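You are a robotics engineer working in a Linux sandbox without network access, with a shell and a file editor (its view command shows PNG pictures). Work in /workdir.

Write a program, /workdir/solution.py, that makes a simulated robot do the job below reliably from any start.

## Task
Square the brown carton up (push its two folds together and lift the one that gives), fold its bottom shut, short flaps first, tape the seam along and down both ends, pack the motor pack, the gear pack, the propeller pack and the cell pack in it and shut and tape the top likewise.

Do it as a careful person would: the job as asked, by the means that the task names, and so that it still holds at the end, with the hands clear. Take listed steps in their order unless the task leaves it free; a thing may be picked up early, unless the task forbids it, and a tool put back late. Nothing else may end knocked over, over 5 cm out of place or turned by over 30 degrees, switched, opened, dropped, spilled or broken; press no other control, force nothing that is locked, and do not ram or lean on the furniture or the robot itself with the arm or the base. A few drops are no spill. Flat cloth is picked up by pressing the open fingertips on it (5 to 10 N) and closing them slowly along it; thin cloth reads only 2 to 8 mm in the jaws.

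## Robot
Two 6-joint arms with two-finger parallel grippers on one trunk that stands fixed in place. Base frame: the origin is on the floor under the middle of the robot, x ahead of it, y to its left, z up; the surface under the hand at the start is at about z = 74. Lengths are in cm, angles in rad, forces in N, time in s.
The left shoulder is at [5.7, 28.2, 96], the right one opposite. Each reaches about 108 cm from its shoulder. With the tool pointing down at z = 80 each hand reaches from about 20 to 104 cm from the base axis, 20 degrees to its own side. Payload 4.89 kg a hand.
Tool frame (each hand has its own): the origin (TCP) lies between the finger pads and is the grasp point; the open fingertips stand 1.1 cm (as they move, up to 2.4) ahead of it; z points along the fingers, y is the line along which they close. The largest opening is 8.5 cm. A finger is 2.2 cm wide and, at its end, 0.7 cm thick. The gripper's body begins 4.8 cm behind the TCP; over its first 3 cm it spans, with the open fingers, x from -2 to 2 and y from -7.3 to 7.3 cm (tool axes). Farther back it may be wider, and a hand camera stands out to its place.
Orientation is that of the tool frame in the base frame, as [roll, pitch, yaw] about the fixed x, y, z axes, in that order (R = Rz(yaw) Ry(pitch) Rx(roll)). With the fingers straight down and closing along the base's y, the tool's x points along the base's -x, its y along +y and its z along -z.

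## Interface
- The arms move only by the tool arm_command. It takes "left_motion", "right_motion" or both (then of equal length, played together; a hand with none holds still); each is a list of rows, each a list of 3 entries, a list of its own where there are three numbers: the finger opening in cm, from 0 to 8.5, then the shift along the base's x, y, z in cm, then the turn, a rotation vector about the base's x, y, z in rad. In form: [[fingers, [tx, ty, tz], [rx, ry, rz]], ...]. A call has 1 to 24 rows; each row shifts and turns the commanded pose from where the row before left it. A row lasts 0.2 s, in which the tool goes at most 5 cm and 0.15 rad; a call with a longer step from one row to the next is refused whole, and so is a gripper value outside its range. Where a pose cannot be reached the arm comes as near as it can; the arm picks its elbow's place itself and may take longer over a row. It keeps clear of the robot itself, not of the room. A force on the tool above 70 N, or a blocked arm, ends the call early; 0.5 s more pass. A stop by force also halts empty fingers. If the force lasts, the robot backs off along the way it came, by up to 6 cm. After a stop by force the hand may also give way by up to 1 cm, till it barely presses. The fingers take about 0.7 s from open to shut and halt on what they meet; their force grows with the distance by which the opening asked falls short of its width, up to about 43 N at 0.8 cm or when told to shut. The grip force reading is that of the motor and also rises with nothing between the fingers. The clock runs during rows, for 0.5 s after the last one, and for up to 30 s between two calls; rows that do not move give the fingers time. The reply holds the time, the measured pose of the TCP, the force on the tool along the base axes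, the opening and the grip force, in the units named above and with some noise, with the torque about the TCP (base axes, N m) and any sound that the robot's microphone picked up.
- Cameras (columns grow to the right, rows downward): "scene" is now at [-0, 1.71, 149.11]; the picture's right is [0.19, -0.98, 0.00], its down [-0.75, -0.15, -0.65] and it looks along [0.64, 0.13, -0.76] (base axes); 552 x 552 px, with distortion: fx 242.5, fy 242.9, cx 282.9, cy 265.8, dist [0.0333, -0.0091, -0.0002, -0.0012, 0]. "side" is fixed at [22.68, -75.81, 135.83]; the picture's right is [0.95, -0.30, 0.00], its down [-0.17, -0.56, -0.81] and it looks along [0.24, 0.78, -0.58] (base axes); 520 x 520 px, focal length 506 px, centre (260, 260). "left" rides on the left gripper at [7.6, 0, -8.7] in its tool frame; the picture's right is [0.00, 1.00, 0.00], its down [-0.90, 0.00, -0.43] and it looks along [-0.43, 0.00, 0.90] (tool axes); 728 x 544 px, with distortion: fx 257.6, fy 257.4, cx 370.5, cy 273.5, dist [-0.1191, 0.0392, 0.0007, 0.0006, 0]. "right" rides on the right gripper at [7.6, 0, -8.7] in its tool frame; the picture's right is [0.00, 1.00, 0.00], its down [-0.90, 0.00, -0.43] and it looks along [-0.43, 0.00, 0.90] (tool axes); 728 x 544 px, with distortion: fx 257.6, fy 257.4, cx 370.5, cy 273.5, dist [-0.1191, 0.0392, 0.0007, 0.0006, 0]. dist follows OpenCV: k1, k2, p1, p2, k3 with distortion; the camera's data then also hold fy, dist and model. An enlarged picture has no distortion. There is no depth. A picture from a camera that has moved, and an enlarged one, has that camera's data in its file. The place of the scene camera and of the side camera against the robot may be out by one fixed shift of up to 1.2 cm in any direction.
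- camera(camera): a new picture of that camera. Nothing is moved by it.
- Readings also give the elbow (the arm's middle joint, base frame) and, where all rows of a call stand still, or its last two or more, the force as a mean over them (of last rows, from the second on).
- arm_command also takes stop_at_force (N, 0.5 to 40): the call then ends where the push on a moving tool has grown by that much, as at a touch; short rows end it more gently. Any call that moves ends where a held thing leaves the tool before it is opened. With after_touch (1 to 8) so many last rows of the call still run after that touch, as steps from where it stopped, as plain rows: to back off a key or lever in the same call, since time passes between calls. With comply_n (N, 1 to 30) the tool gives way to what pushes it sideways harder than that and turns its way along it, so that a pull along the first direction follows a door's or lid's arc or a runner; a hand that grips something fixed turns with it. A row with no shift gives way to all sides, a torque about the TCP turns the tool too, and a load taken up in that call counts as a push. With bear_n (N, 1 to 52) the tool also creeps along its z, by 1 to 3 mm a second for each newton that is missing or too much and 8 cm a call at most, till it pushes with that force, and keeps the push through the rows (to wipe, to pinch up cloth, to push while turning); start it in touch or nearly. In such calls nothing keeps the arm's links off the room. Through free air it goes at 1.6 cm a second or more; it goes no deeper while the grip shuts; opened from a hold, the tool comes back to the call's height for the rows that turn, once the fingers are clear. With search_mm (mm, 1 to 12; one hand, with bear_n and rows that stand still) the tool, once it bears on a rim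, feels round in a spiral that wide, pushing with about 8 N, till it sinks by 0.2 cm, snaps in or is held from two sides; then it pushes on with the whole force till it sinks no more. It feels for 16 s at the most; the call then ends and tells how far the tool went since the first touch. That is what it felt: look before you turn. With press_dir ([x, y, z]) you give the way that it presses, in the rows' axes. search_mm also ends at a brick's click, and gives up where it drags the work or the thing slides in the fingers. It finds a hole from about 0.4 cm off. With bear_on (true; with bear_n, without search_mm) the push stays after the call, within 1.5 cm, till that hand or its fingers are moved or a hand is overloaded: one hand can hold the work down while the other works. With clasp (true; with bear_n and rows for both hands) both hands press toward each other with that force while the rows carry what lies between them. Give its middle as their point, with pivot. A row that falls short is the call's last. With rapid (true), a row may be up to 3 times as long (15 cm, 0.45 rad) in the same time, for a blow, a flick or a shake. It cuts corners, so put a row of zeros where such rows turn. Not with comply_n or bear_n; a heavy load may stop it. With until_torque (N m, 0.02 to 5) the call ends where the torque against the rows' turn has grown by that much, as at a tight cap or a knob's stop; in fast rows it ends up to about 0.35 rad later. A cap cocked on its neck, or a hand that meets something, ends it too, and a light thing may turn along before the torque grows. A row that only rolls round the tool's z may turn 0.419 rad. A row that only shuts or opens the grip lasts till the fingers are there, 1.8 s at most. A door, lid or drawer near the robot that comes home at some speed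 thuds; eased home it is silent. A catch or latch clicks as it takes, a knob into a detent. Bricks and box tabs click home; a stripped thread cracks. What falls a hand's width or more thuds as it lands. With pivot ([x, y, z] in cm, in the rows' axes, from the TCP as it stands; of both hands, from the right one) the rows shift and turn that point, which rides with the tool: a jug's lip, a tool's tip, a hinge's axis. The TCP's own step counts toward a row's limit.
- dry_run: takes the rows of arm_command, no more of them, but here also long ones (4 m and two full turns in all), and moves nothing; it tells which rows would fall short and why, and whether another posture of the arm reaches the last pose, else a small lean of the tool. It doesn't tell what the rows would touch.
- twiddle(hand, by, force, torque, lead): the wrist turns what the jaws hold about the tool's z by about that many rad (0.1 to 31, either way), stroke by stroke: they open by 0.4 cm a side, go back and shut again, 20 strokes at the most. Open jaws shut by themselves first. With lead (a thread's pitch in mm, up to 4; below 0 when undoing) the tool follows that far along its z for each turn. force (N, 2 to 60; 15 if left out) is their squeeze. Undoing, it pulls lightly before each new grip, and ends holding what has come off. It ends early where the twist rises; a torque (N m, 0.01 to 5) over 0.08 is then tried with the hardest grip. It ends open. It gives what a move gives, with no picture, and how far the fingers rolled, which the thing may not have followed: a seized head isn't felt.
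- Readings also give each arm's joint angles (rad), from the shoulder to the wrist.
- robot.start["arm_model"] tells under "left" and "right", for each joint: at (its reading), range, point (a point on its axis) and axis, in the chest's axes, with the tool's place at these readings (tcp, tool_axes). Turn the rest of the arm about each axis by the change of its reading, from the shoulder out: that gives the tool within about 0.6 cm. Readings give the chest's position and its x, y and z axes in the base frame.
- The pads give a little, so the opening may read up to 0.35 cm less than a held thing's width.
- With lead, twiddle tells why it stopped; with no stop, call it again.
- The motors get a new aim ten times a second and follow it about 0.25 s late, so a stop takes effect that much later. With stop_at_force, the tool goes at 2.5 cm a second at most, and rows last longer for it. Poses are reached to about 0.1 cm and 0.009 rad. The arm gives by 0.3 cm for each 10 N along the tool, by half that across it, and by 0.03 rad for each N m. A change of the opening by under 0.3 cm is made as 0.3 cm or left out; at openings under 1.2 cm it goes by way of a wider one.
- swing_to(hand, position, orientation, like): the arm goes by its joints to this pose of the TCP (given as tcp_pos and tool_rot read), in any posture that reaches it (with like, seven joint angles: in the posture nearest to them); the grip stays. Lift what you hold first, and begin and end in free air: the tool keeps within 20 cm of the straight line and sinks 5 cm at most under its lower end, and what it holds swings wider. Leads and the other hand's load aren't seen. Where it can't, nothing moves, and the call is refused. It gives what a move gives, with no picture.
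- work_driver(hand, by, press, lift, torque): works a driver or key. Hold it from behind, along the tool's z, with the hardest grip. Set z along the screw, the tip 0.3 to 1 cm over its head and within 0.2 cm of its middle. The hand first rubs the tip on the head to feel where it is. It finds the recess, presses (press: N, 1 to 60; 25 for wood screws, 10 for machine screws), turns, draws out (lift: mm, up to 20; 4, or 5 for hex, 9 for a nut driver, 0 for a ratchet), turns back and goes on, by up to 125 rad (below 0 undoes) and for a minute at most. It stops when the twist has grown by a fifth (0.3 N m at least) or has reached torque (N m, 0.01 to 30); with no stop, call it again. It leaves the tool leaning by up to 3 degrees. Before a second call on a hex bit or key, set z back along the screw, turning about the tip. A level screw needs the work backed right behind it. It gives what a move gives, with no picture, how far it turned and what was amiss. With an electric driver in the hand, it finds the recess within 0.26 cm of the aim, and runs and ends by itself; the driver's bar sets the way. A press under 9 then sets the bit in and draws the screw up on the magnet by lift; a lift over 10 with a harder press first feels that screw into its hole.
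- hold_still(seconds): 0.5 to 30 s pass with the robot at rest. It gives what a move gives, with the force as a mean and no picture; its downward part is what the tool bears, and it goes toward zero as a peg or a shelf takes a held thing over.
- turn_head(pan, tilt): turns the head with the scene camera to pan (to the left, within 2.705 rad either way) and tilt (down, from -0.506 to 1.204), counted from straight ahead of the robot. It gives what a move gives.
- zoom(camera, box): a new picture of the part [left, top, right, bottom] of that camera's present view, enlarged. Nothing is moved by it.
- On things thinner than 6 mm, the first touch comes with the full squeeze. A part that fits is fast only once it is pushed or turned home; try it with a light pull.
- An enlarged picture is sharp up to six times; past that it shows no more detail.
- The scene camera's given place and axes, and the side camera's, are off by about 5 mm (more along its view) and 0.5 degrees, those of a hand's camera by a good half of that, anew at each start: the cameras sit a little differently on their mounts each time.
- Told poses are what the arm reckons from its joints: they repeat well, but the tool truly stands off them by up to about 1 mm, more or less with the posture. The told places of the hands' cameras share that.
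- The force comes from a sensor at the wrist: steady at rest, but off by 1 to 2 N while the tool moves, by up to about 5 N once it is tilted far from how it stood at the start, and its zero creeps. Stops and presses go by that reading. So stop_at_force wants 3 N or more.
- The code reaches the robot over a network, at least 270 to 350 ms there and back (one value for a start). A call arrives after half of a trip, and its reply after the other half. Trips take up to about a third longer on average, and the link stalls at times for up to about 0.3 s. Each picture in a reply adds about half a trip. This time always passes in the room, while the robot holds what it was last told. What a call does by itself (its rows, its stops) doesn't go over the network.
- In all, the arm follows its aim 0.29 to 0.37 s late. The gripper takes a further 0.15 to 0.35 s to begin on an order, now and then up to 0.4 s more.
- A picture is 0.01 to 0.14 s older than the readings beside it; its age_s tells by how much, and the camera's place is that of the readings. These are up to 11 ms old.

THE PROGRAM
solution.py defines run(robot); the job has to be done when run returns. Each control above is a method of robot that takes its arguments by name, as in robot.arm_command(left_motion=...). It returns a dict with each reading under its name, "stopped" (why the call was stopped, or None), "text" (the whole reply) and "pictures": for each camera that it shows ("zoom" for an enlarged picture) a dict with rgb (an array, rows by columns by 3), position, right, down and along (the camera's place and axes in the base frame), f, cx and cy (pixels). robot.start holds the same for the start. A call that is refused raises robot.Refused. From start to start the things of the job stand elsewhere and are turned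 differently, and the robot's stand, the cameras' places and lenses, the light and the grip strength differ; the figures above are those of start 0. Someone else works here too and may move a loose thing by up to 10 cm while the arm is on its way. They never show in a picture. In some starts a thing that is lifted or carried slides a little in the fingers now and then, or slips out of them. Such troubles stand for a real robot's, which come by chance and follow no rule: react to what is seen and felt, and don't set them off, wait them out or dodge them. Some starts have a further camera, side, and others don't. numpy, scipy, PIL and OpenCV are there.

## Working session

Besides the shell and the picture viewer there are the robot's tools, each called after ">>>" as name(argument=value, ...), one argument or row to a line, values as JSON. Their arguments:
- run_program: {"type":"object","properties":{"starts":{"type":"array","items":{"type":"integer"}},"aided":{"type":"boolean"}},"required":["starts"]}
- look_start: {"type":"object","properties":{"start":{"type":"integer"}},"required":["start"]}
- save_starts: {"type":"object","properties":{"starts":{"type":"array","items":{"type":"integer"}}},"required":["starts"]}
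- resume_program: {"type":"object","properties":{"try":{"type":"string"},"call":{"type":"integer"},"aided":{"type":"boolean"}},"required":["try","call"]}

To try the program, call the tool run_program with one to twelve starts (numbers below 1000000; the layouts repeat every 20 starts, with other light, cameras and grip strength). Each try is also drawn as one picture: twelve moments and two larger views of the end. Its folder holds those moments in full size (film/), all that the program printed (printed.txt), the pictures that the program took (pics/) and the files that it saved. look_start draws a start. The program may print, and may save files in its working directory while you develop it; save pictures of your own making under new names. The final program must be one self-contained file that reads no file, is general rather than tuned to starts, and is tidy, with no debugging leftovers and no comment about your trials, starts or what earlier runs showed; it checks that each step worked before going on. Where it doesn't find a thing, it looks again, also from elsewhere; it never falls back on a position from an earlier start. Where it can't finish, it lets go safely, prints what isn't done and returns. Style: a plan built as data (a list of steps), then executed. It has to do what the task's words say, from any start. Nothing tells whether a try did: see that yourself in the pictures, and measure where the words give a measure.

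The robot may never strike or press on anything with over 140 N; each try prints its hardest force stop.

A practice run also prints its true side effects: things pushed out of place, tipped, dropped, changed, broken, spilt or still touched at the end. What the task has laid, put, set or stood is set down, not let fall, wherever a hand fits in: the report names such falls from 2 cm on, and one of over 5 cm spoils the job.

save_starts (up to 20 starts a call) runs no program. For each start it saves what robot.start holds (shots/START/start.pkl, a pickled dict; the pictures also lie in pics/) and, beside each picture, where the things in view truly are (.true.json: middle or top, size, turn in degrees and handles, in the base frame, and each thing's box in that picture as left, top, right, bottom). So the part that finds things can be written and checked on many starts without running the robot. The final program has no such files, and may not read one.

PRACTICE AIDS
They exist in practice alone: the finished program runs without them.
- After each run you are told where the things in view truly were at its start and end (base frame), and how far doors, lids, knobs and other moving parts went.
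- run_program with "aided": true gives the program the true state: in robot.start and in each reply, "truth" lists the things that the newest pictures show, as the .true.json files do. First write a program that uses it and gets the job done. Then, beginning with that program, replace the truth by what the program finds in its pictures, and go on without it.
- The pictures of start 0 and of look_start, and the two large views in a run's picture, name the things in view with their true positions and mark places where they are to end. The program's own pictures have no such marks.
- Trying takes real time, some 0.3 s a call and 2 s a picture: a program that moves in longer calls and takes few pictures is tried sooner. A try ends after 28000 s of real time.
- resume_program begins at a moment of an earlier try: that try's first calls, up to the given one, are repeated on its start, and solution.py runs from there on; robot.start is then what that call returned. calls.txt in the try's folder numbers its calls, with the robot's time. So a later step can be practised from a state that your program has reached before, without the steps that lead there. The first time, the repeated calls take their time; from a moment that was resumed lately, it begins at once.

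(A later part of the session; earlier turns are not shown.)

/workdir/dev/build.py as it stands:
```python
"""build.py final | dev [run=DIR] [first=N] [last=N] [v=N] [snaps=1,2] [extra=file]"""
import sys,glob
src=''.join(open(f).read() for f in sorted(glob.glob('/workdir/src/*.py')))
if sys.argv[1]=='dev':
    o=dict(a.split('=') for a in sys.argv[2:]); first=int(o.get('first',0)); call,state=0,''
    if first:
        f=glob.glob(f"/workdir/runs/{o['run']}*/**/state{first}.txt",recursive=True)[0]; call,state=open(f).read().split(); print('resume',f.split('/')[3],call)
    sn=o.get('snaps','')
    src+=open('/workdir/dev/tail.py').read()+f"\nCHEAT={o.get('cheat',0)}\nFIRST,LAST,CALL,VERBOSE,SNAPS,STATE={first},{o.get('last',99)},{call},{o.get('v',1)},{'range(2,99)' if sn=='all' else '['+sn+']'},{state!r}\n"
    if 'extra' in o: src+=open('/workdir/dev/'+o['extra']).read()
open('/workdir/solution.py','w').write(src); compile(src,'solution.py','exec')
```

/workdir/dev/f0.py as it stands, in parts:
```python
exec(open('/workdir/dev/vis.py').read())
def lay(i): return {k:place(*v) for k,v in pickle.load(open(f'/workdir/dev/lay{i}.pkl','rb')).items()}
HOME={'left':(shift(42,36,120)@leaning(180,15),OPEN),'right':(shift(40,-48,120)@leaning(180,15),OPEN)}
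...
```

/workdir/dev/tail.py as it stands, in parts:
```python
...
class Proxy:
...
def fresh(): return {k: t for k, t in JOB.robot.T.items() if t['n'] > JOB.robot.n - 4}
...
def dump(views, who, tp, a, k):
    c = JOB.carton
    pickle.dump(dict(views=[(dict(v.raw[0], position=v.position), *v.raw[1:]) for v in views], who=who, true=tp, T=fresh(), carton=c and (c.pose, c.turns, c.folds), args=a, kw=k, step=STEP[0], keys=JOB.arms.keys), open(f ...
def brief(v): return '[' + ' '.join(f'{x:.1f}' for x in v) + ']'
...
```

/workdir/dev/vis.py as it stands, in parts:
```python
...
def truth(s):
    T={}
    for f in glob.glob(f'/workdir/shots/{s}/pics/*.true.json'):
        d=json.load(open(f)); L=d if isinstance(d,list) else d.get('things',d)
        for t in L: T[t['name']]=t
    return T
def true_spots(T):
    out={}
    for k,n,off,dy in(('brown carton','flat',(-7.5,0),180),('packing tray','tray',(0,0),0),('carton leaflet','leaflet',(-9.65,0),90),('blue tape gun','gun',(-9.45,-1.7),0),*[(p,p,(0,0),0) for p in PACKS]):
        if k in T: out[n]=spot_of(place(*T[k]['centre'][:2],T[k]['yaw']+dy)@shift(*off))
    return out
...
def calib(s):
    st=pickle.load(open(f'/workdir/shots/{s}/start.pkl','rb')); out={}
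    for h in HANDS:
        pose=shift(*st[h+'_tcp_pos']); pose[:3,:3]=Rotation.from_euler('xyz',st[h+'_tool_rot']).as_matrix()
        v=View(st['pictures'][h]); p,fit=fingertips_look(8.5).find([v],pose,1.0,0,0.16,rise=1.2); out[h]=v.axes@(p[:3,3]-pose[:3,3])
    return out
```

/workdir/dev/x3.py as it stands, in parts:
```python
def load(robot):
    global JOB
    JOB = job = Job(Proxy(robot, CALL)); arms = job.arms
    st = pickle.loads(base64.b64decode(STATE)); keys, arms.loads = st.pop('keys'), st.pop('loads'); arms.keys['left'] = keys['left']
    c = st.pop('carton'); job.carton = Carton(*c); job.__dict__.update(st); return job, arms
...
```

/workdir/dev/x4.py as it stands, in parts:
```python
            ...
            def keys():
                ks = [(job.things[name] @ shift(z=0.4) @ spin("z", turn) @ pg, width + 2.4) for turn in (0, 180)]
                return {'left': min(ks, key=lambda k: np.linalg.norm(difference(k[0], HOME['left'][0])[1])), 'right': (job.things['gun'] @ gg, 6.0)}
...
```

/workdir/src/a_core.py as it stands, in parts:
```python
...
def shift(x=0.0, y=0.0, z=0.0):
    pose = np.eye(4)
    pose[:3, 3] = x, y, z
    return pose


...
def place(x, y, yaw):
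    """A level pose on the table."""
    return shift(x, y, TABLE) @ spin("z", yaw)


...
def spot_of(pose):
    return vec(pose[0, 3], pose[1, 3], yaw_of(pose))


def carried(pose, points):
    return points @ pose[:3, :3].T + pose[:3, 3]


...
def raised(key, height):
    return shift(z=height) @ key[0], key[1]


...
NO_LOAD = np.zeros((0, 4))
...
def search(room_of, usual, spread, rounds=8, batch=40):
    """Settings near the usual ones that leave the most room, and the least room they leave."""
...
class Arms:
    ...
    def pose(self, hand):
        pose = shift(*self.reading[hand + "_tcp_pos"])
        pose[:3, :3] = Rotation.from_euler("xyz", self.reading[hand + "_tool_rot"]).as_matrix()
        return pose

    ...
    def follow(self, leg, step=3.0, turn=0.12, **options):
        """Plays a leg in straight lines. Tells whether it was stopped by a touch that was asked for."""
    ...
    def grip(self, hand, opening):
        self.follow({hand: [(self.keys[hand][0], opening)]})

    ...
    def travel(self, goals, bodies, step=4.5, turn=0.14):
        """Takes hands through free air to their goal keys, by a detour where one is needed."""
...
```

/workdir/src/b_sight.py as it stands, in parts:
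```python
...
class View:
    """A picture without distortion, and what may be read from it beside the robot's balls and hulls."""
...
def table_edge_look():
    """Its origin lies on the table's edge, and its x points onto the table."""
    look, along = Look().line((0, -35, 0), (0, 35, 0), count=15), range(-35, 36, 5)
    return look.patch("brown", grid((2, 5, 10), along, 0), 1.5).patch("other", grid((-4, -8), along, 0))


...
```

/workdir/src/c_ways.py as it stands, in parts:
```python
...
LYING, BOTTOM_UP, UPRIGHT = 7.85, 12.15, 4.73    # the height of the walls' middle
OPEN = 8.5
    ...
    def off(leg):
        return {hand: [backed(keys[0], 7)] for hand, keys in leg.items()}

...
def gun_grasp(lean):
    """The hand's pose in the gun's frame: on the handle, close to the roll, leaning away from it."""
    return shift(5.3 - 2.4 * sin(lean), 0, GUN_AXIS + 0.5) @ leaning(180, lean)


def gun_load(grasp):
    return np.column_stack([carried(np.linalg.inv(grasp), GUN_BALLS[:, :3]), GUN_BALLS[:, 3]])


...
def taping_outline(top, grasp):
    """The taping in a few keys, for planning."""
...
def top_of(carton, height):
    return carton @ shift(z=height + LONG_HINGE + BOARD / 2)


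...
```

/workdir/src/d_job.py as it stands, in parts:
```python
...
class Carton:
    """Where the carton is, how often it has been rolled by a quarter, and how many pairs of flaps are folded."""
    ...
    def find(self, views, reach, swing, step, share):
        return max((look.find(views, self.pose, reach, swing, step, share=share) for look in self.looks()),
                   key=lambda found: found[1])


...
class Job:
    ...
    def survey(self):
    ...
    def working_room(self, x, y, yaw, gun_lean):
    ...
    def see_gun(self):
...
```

View /workdir/pics/m.png

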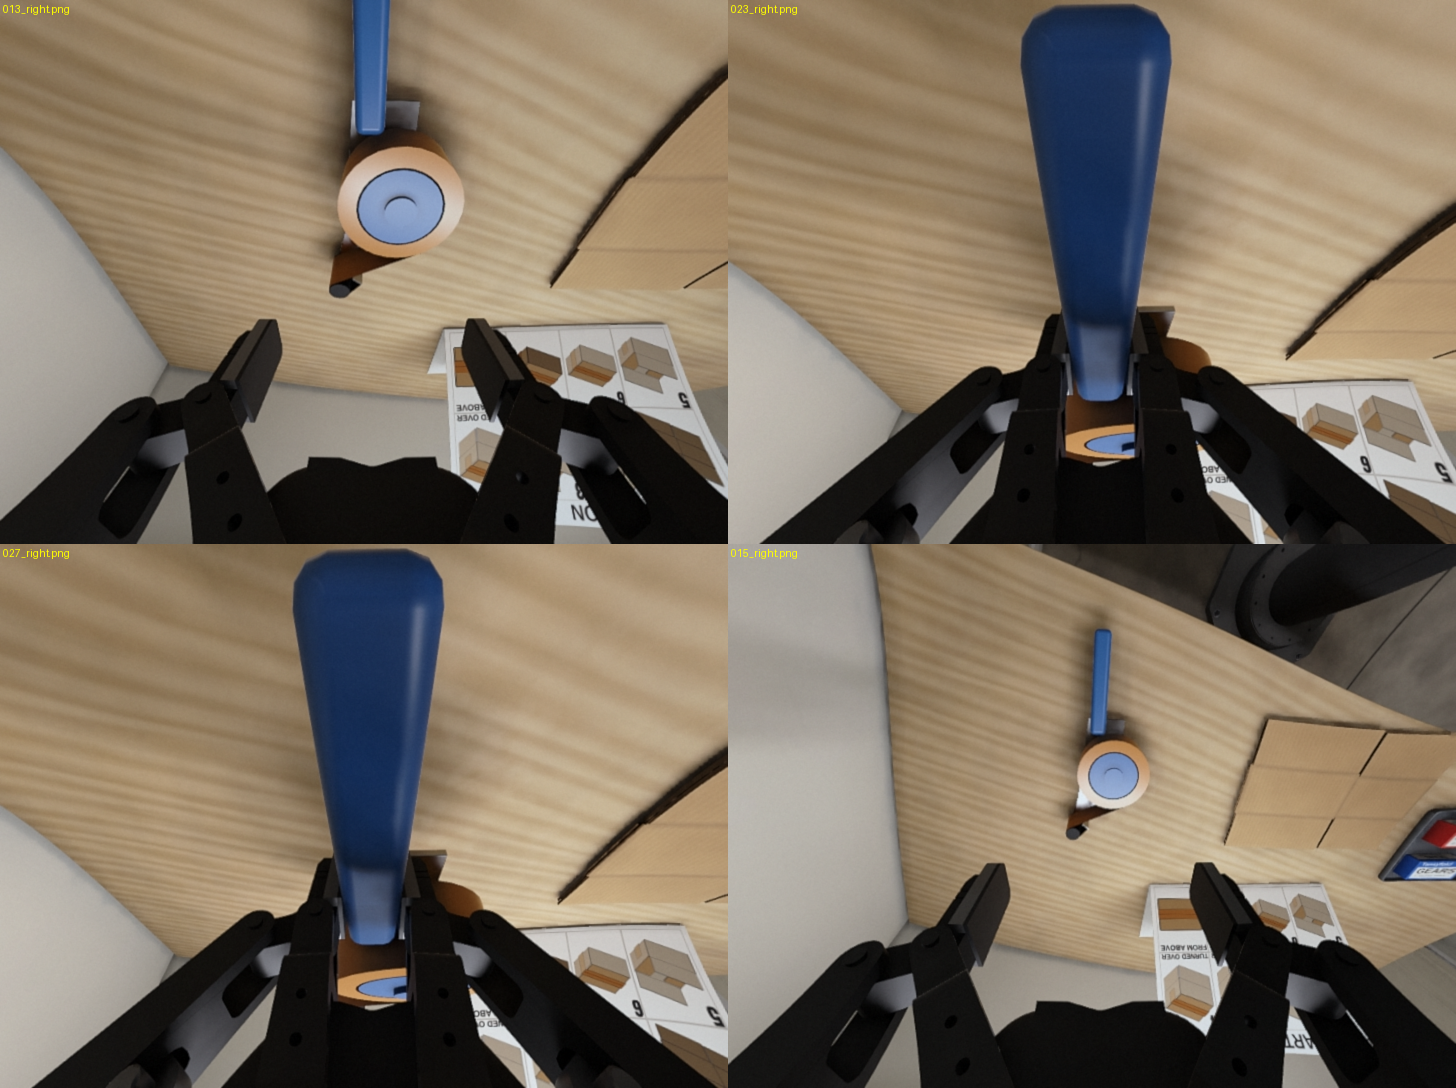

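```bash
cd /workdir && cat dev/f0.py | head -30; nproc; cat > dev/off.py <<'E'
exec(open('/workdir/dev/vis.py').read())
class Fake:
    def __init__(s,i): s.start=pickle.load(open(f'/workdir/shots/{i}/start.pkl','rb'))
def job_for(i):
    j=Job(Fake(i)); S=true_spots(truth(i))
    for k,v in S.items(): j.things[k]=place(*v)
    j.carton=Carton(j.things.pop('flat'))
    f=f'/workdir/dev/edge{i}.pkl'
    try: j.things['edge']=pickle.load(open(f,'rb'))
    except Exception:
        V=[View(j.robot.start['pictures']['scene'])]
        j.things['edge'],fit=table_edge_look().find(V,place(*spot_of(j.carton.pose)*(1,1,0)-(20,0,0)),20,70,3); pickle.dump(j.things['edge'],open(f,'wb'))
    j.arms.keys=dict(HOME)
    return j
E
cat > dev/g1.py <<'E'
exec(open('/workdir/dev/off.py').read())
from multiprocessing import Pool
def f(i):
    j=job_for(i); o=f'{i:2d} '+' '.join(f"{k[:4]}{spot_of(v).round(0)}" for k,v in (('flat',j.carton.pose),*[(k,j.things[k]) for k in ('gun','tray','leaflet','edge') if k in j.things]))+'\n      '
    if 'gun' not in j.things: return o
    for b in (18,27,34):
        s,m=search(lambda *s:j.working_room(*s,b),(49,-21,57),(8,10,15)); o+=f' b{b}: {s.round(0)} {m:.1f}'
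    return o
with Pool(4) as p: print('\n'.join(p.map(f,range(20))))
E
time OMP_NUM_THREADS=1 python3 dev/g1.py
```

```text
exec(open('/workdir/dev/vis.py').read())
def lay(i): return {k:place(*v) for k,v in pickle.load(open(f'/workdir/dev/lay{i}.pkl','rb')).items()}
HOME={'left':(shift(42,36,120)@leaning(180,15),OPEN),'right':(shift(40,-48,120)@leaning(180,15),OPEN)}
def fixt(L,gun=True): return [leaflet_body(L['leaflet']),block(L['tray'],19,25,3.8)]+(gun_bodies(L['gun']) if gun else [])
NAMES='Ljoint Lself Lbody Ltable Rjoint Rself Rbody Rtable arms'.split()
def worst(r): i=np.argmin(r); return f"{r[i]:5.1f} {(NAMES+['x%d'%k for k in range(20)])[i%9 if len(r)%9==0 else i]}"
def thin(legs,n=3):
    return [{h:(w[::n]+w[-1:]) for h,w in leg.items()} for leg in legs]
def work_rooms(W,height,beta,B,sl,sy,rl,ll,ly,p1,p2,p3,hl,hb):
    G=gun_grasp(beta); top=top_of(W,height)
    short=short_flap_legs(W,height,sl,sy); long=long_flap_legs(W,height,rl,ll,ly)
    a=room_along(thin(short.values()),HOME,B)
    k={'left':short['fold']['left'][-1],'right':short['leave']['right'][-1]}
    b=room_along(thin(long.values()),k,B)
    k={'left':long['second']['left'][-1],'right':HOME['right']}
    c=room_along(taping_outline(top,G,(p1,p2,p3),(hl,hb)),k,B,{'right':gun_load(G)})
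    return np.concatenate([a,b,c])
def w3(r):
    return ' | '.join(worst(r[9*i:9*i+9]) for i in range(len(r)//9))
def stand_room(W,L,B):
    pts=np.vstack([carton_corners(W@shift(z=12),(8,12)),carried(W,np.array([[x,y,z] for x in(-11,0,11) for y in (-8,0,8) for z in(1,17,24)]))])
    foot=carried(np.linalg.inv(L['edge'])@W,np.array(corners_of(21.7,15.7,0)))
    return np.array([distance_to(B,pts).min()-1.5,foot[:,0].min()-1])
def carry_room(start,h0,end,h1,roll,B,Ball,lift,ll,ls,rl,rs):
    bodies=carry_bodies(start,h0,end,h1,roll,lift)
    legs=carry_legs(bodies,{'left':(ll,ls-roll/2),'right':(rl,rs-roll/2)})
    r=room_along(legs.values(),HOME,Ball)
    reach=(12.15,7.85) if h0==LYING else (7.85,12.15)
    pts=np.vstack([carton_corners(b,reach) for b in bodies[1:]])
    return np.append(r,distance_to(Ball,pts).min()-1)
2multiprocessing.pool.RemoteTraceback: 
"""
Traceback (most recent call last):
  File "/workdir/dev/g1.py", line 7, in f
    s,m=search(lambda *s:j.working_room(*s,b),(49,-21,57),(8,10,15)); o+=f' b{b}: {s.round(0)} {m:.1f}'
        ~~~~~~^^^^^^^^^^^^^^^^^^^^^^^^^^^^^^^^^^^^^^^^^^^^^^^^^^^^^^
  File "<string>", line 270, in search
  File "/workdir/dev/g1.py", line 7, in <lambda>
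    s,m=search(lambda *s:j.working_room(*s,b),(49,-21,57),(8,10,15)); o+=f' b{b}: {s.round(0)} {m:.1f}'
                         ~~~~~~~~~~~~~~^^^^^^
  File "<string>", line 176, in working_room
  File "<string>", line 101, in fixtures
KeyError: 'leaflet'
"""

The above exception was the direct cause of the following exception:

Traceback (most recent call last):
  File "/workdir/dev/g1.py", line 9, in <module>
    with Pool(4) as p: print('\n'.join(p.map(f,range(20))))
                                       ~~~~~^^^^^^^^^^^^^
KeyError: 'leaflet'

real	0m41.453s
user	1m17.268s
sys	0m2.746s
```

```bash
cd /workdir && cat > dev/off.py <<'E'
exec(open('/workdir/dev/vis.py').read())
class Fake:
    def __init__(s,i): s.start=pickle.load(open(f'/workdir/shots/{i}/start.pkl','rb'))
def job_for(i):
    j=Job(Fake(i)); j.things={k:place(*v) for k,v in pickle.load(open(f'/workdir/dev/lay{i}.pkl','rb')).items()}
    j.carton=Carton(j.things.pop('flat')); j.arms.keys=dict(HOME)
    return j
E
sed -i 's/Pool(4)/Pool(2)/' dev/g1.py; time OMP_NUM_THREADS=1 python3 dev/g1.py
```

```text
 0 flat[ 38. -19.  61.] gun[ 35. -50.  -9.] tray[55. 21. 28.] leaf[ 67. -17.  -2.] edge[22. -1. -0.]
       b18: [ 44. -20.  63.] -1.4 b27: [ 48. -21.  58.] -4.2 b34: [ 49. -21.  57.] -7.7
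 1 flat[ 48.  -6. 105.] gun[ 43. -53.  16.] tray[48. 31. 21.] leaf[73. -9. 17.] edge[ 32. -17.   0.]
       b18: [ 50. -20.  57.] 0.5 b27: [ 50. -19.  57.] 0.5 b34: [ 51. -19.  57.] 0.5
 2 flat[ 83. -18. 168.] gun[108. -42.  17.] tray[  60.    9. -167.] leaf[107.  -4.  48.] edge[ 60. -27.  45.]
       b18: [ 52. -12.  51.] -12.4 b27: [ 53. -10.  49.] -8.9 b34: [ 53. -10.  49.] -6.8
 3 flat[ 51. -21.  98.] gun[ 47. -57.  16.] tray[ 53.  18. -74.] leaf[81. -5. -2.] edge[ 34. -22.   0.]
       b18: [ 51. -22.  54.] 0.5 b27: [ 52. -21.  55.] 0.5 b34: [ 52. -20.  54.] 0.5
 4 flat[ 52. -15.  65.] gun[ 57. -47.  -0.] tray[  63.   28. -132.] leaf[ 74. -12.  -4.] edge[32. -8. -0.]
       b18: [ 49. -19.  58.] 0.5 b27: [ 51. -19.  57.] 0.5 b34: [ 51. -20.  56.] 0.5
 5 flat[ 47. -27.  93.] gun[ 44. -61. -25.] tray[  52.   11. -105.] leaf[ 73. -20.   8.] edge[33. -4. -0.]
       b18: [ 49. -23.  55.] 0.5 b27: [ 51. -22.  54.] 0.5 b34: [ 51. -22.  54.] 0.5
 6 flat[ 59. -37.  79.] gun[ 55. -68. -16.] tray[  62.    5. -172.] leaf[ 90. -24.  -7.] edge[ 39. -18.   0.]
       b18: [ 54. -29.  51.] 0.5 b27: [ 55. -29.  53.] 0.5 b34: [ 56. -29.  54.] 0.5
 7 flat[ 40. -28.  90.] gun[ 36. -61.   0.] tray[  50.   11. -144.] leaf[ 61. -28.   0.] edge[22. -2.  0.]
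       b18: [ 40. -22.  67.] 0.5 b27: [ 43. -25.  61.] 0.5 b34: [ 43. -26.  59.] -0.6
 8 flat[ 49. -21.  89.] gun[ 54. -59. -19.] tray[  60.   14. -110.] leaf[ 75. -23.  -6.] edge[34.  0. -0.]
       b18: [ 50. -21.  56.] 0.5 b27: [ 52. -22.  53.] 0.5 b34: [ 52. -22.  53.] 0.5
 9 flat[ 52. -24.  97.] gun[ 49. -69.  25.] tray[55. 10. 70.] leaf[ 74. -22.  -1.] edge[28. -5.  0.]
       b18: [ 49. -23.  55.] 0.5 b27: [ 49. -23.  55.] 0.5 b34: [ 50. -23.  54.] 0.5
10 flat[ 53. -17.  98.] gun[ 61. -57.   3.] tray[ 60.  21. -41.] leaf[ 86.  -5. -23.] edge[ 36. -26.   0.]
       b18: [ 52. -23.  52.] 0.5 b27: [ 53. -22.  52.] 0.5 b34: [ 54. -22.  52.] 0.5
11 flat[ 53. -36.  90.] gun[ 44. -68.  11.] tray[ 65.   6. 153.] leaf[ 66. -33.   2.] edge[ 32. -11.   1.]
       b18: [ 46. -20.  71.] 0.5 b27: [ 48. -23.  60.] 0.5 b34: [ 48. -25.  59.] 0.5
12 flat[ 53. -35.  69.] gun[ 44. -65.   5.] tray[64.  5.  2.] leaf[ 76. -29. -11.] edge[ 32. -10.   0.]
       b18: [ 51. -28.  50.] 0.5 b27: [ 52. -28.  49.] 0.5 b34: [ 52. -28.  50.] 0.5
13 flat[ 48. -32.  90.] gun[ 38. -54. -17.] tray[ 45.  12. -63.] leaf[ 71. -25.   7.] edge[ 28. -32.   1.]
       b18: [ 47. -23.  58.] 0.5 b27: [ 48. -22.  57.] -0.8 b34: [ 49. -21.  57.] -2.3
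14 flat[ 47. -29.  97.] gun[ 44. -63.   1.] tray[53.  9. 46.] leaf[ 81. -17.  20.] edge[ 33. -19.   1.]
       b18: [ 52. -27.  51.] 0.5 b27: [ 52. -27.  51.] 0.5 b34: [ 52. -27.  52.] 0.5
15 flat[ 49. -28.  96.] gun[ 56. -60. -12.] tray[54.  8. 81.] leaf[ 80. -19.   6.] edge[31. -8. -0.]
       b18: [ 51. -26.  51.] 0.5 b27: [ 51. -24.  52.] 0.5 b34: [ 51. -24.  53.] 0.5
16 flat[ 53. -17. 114.] gun[ 52. -45.  -2.] tray[51. 21. 69.] leaf[ 79.   0. -10.] edge[ 33. -20.  -0.]
       b18: [ 50. -20.  57.] 0.5 b27: [ 52. -20.  55.] 0.5 b34: [ 52. -20.  54.] 0.5
17 flat[ 50. -28.  90.] gun[ 46. -61.   0.] tray[  64.   14. -168.] leaf[ 71. -28.   0.] edge[ 32. -11.   0.]
       b18: [ 48. -21.  59.] 0.5 b27: [ 49. -21.  56.] 0.5 b34: [ 50. -23.  53.] 0.5
18 flat[ 46. -25.  92.] gun[ 45. -68.  -6.] tray[46.  9. 80.] leaf[ 62. -24.   1.] edge[21.  2.  1.]
       b18: [ 41. -22.  66.] 0.5 b27: [ 42. -22.  64.] 0.5 b34: [ 43. -23.  62.] 0.5
19 flat[ 56. -17. 108.] gun[ 43. -47. -13.] tray[ 53.  23. 153.] leaf[75. -2. -4.] edge[ 33. -10.   0.]
       b18: [ 49. -19.  59.] 0.5 b27: [ 51. -19.  57.] 0.5 b34: [ 51. -19.  56.] -0.4
real	2m19.092s
user	4m13.464s
sys	0m1.247s
```

```bash
cd /workdir && cat > dev/x5.py <<'E'
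def run(robot):
    global JOB
    JOB = job = Job(Proxy(robot, 0)); arms = job.arms; R = job.robot
    job.survey(); job.gun_lean = 32; gg = gun_grasp(32); job.choose = None
    (x, y, yaw), _ = search(lambda *s: job.working_room(*s, 32), (49, -21, 57), (8, 10, 15), 5)
    top = top_of(place(x, y, yaw), BOTTOM_UP); out = taping_outline(top, gg); way = out[0]['right'] + out[2]['right']
    def rel():
        R.camera(camera='right'); t = fresh().get('blue tape gun'); g = arms.pose('right') @ np.linalg.inv(gg)
        return f' {R.n}:' + (brief(carried(np.linalg.inv(g), np.array(t['centre'], float)) - (9.45, 1.7, 2.9)) + str(t.get('tilt', 0)) if t else '?')
    for cycle in range(3):
        o = ''
        try:
            arms.loads['right'] = NO_LOAD
            for _ in range(3):
                job.travel({'right': (job.things["gun"] @ shift(9, 0, 16) @ gg, OPEN)})
                if job.see_gun() < 2: break
            key = job.things['gun'] @ gg, 6.0
            arms.follow({'right': [raised(key, 5), key]}); arms.grip('right', 0); key = key[0], 0.0; arms.loads['right'] = gun_load(gg)
            o += rel(); arms.follow({'right': [raised(key, 4)]}, 2); o += ' lift' + rel()
            job.travel({'right': way[0]}); o += ' up' + rel()
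            for _ in range(2):
                arms.follow({'right': way[1:]}, 1.5, 0.07); job.travel({'right': way[0]}); o += ' tape' + rel()
            job.travel({'right': raised(key, 6)}); o += ' back' + rel()
            arms.follow({'right': [raised(key, 2)]}); arms.follow({'right': [key]}, 0.5, stop_at_force=10)
            arms.loads['right'] = NO_LOAD; arms.grip('right', 6); arms.follow({'right': [raised(arms.keys['right'], 9)]})
            print('cycle', o)
        except Failure as f:
            print('cycle', o, 'FAILED', f); break
    for _ in range(14): print()
E
python3 dev/build.py dev v=0 extra=x5.py
```

```text
(no output)
```

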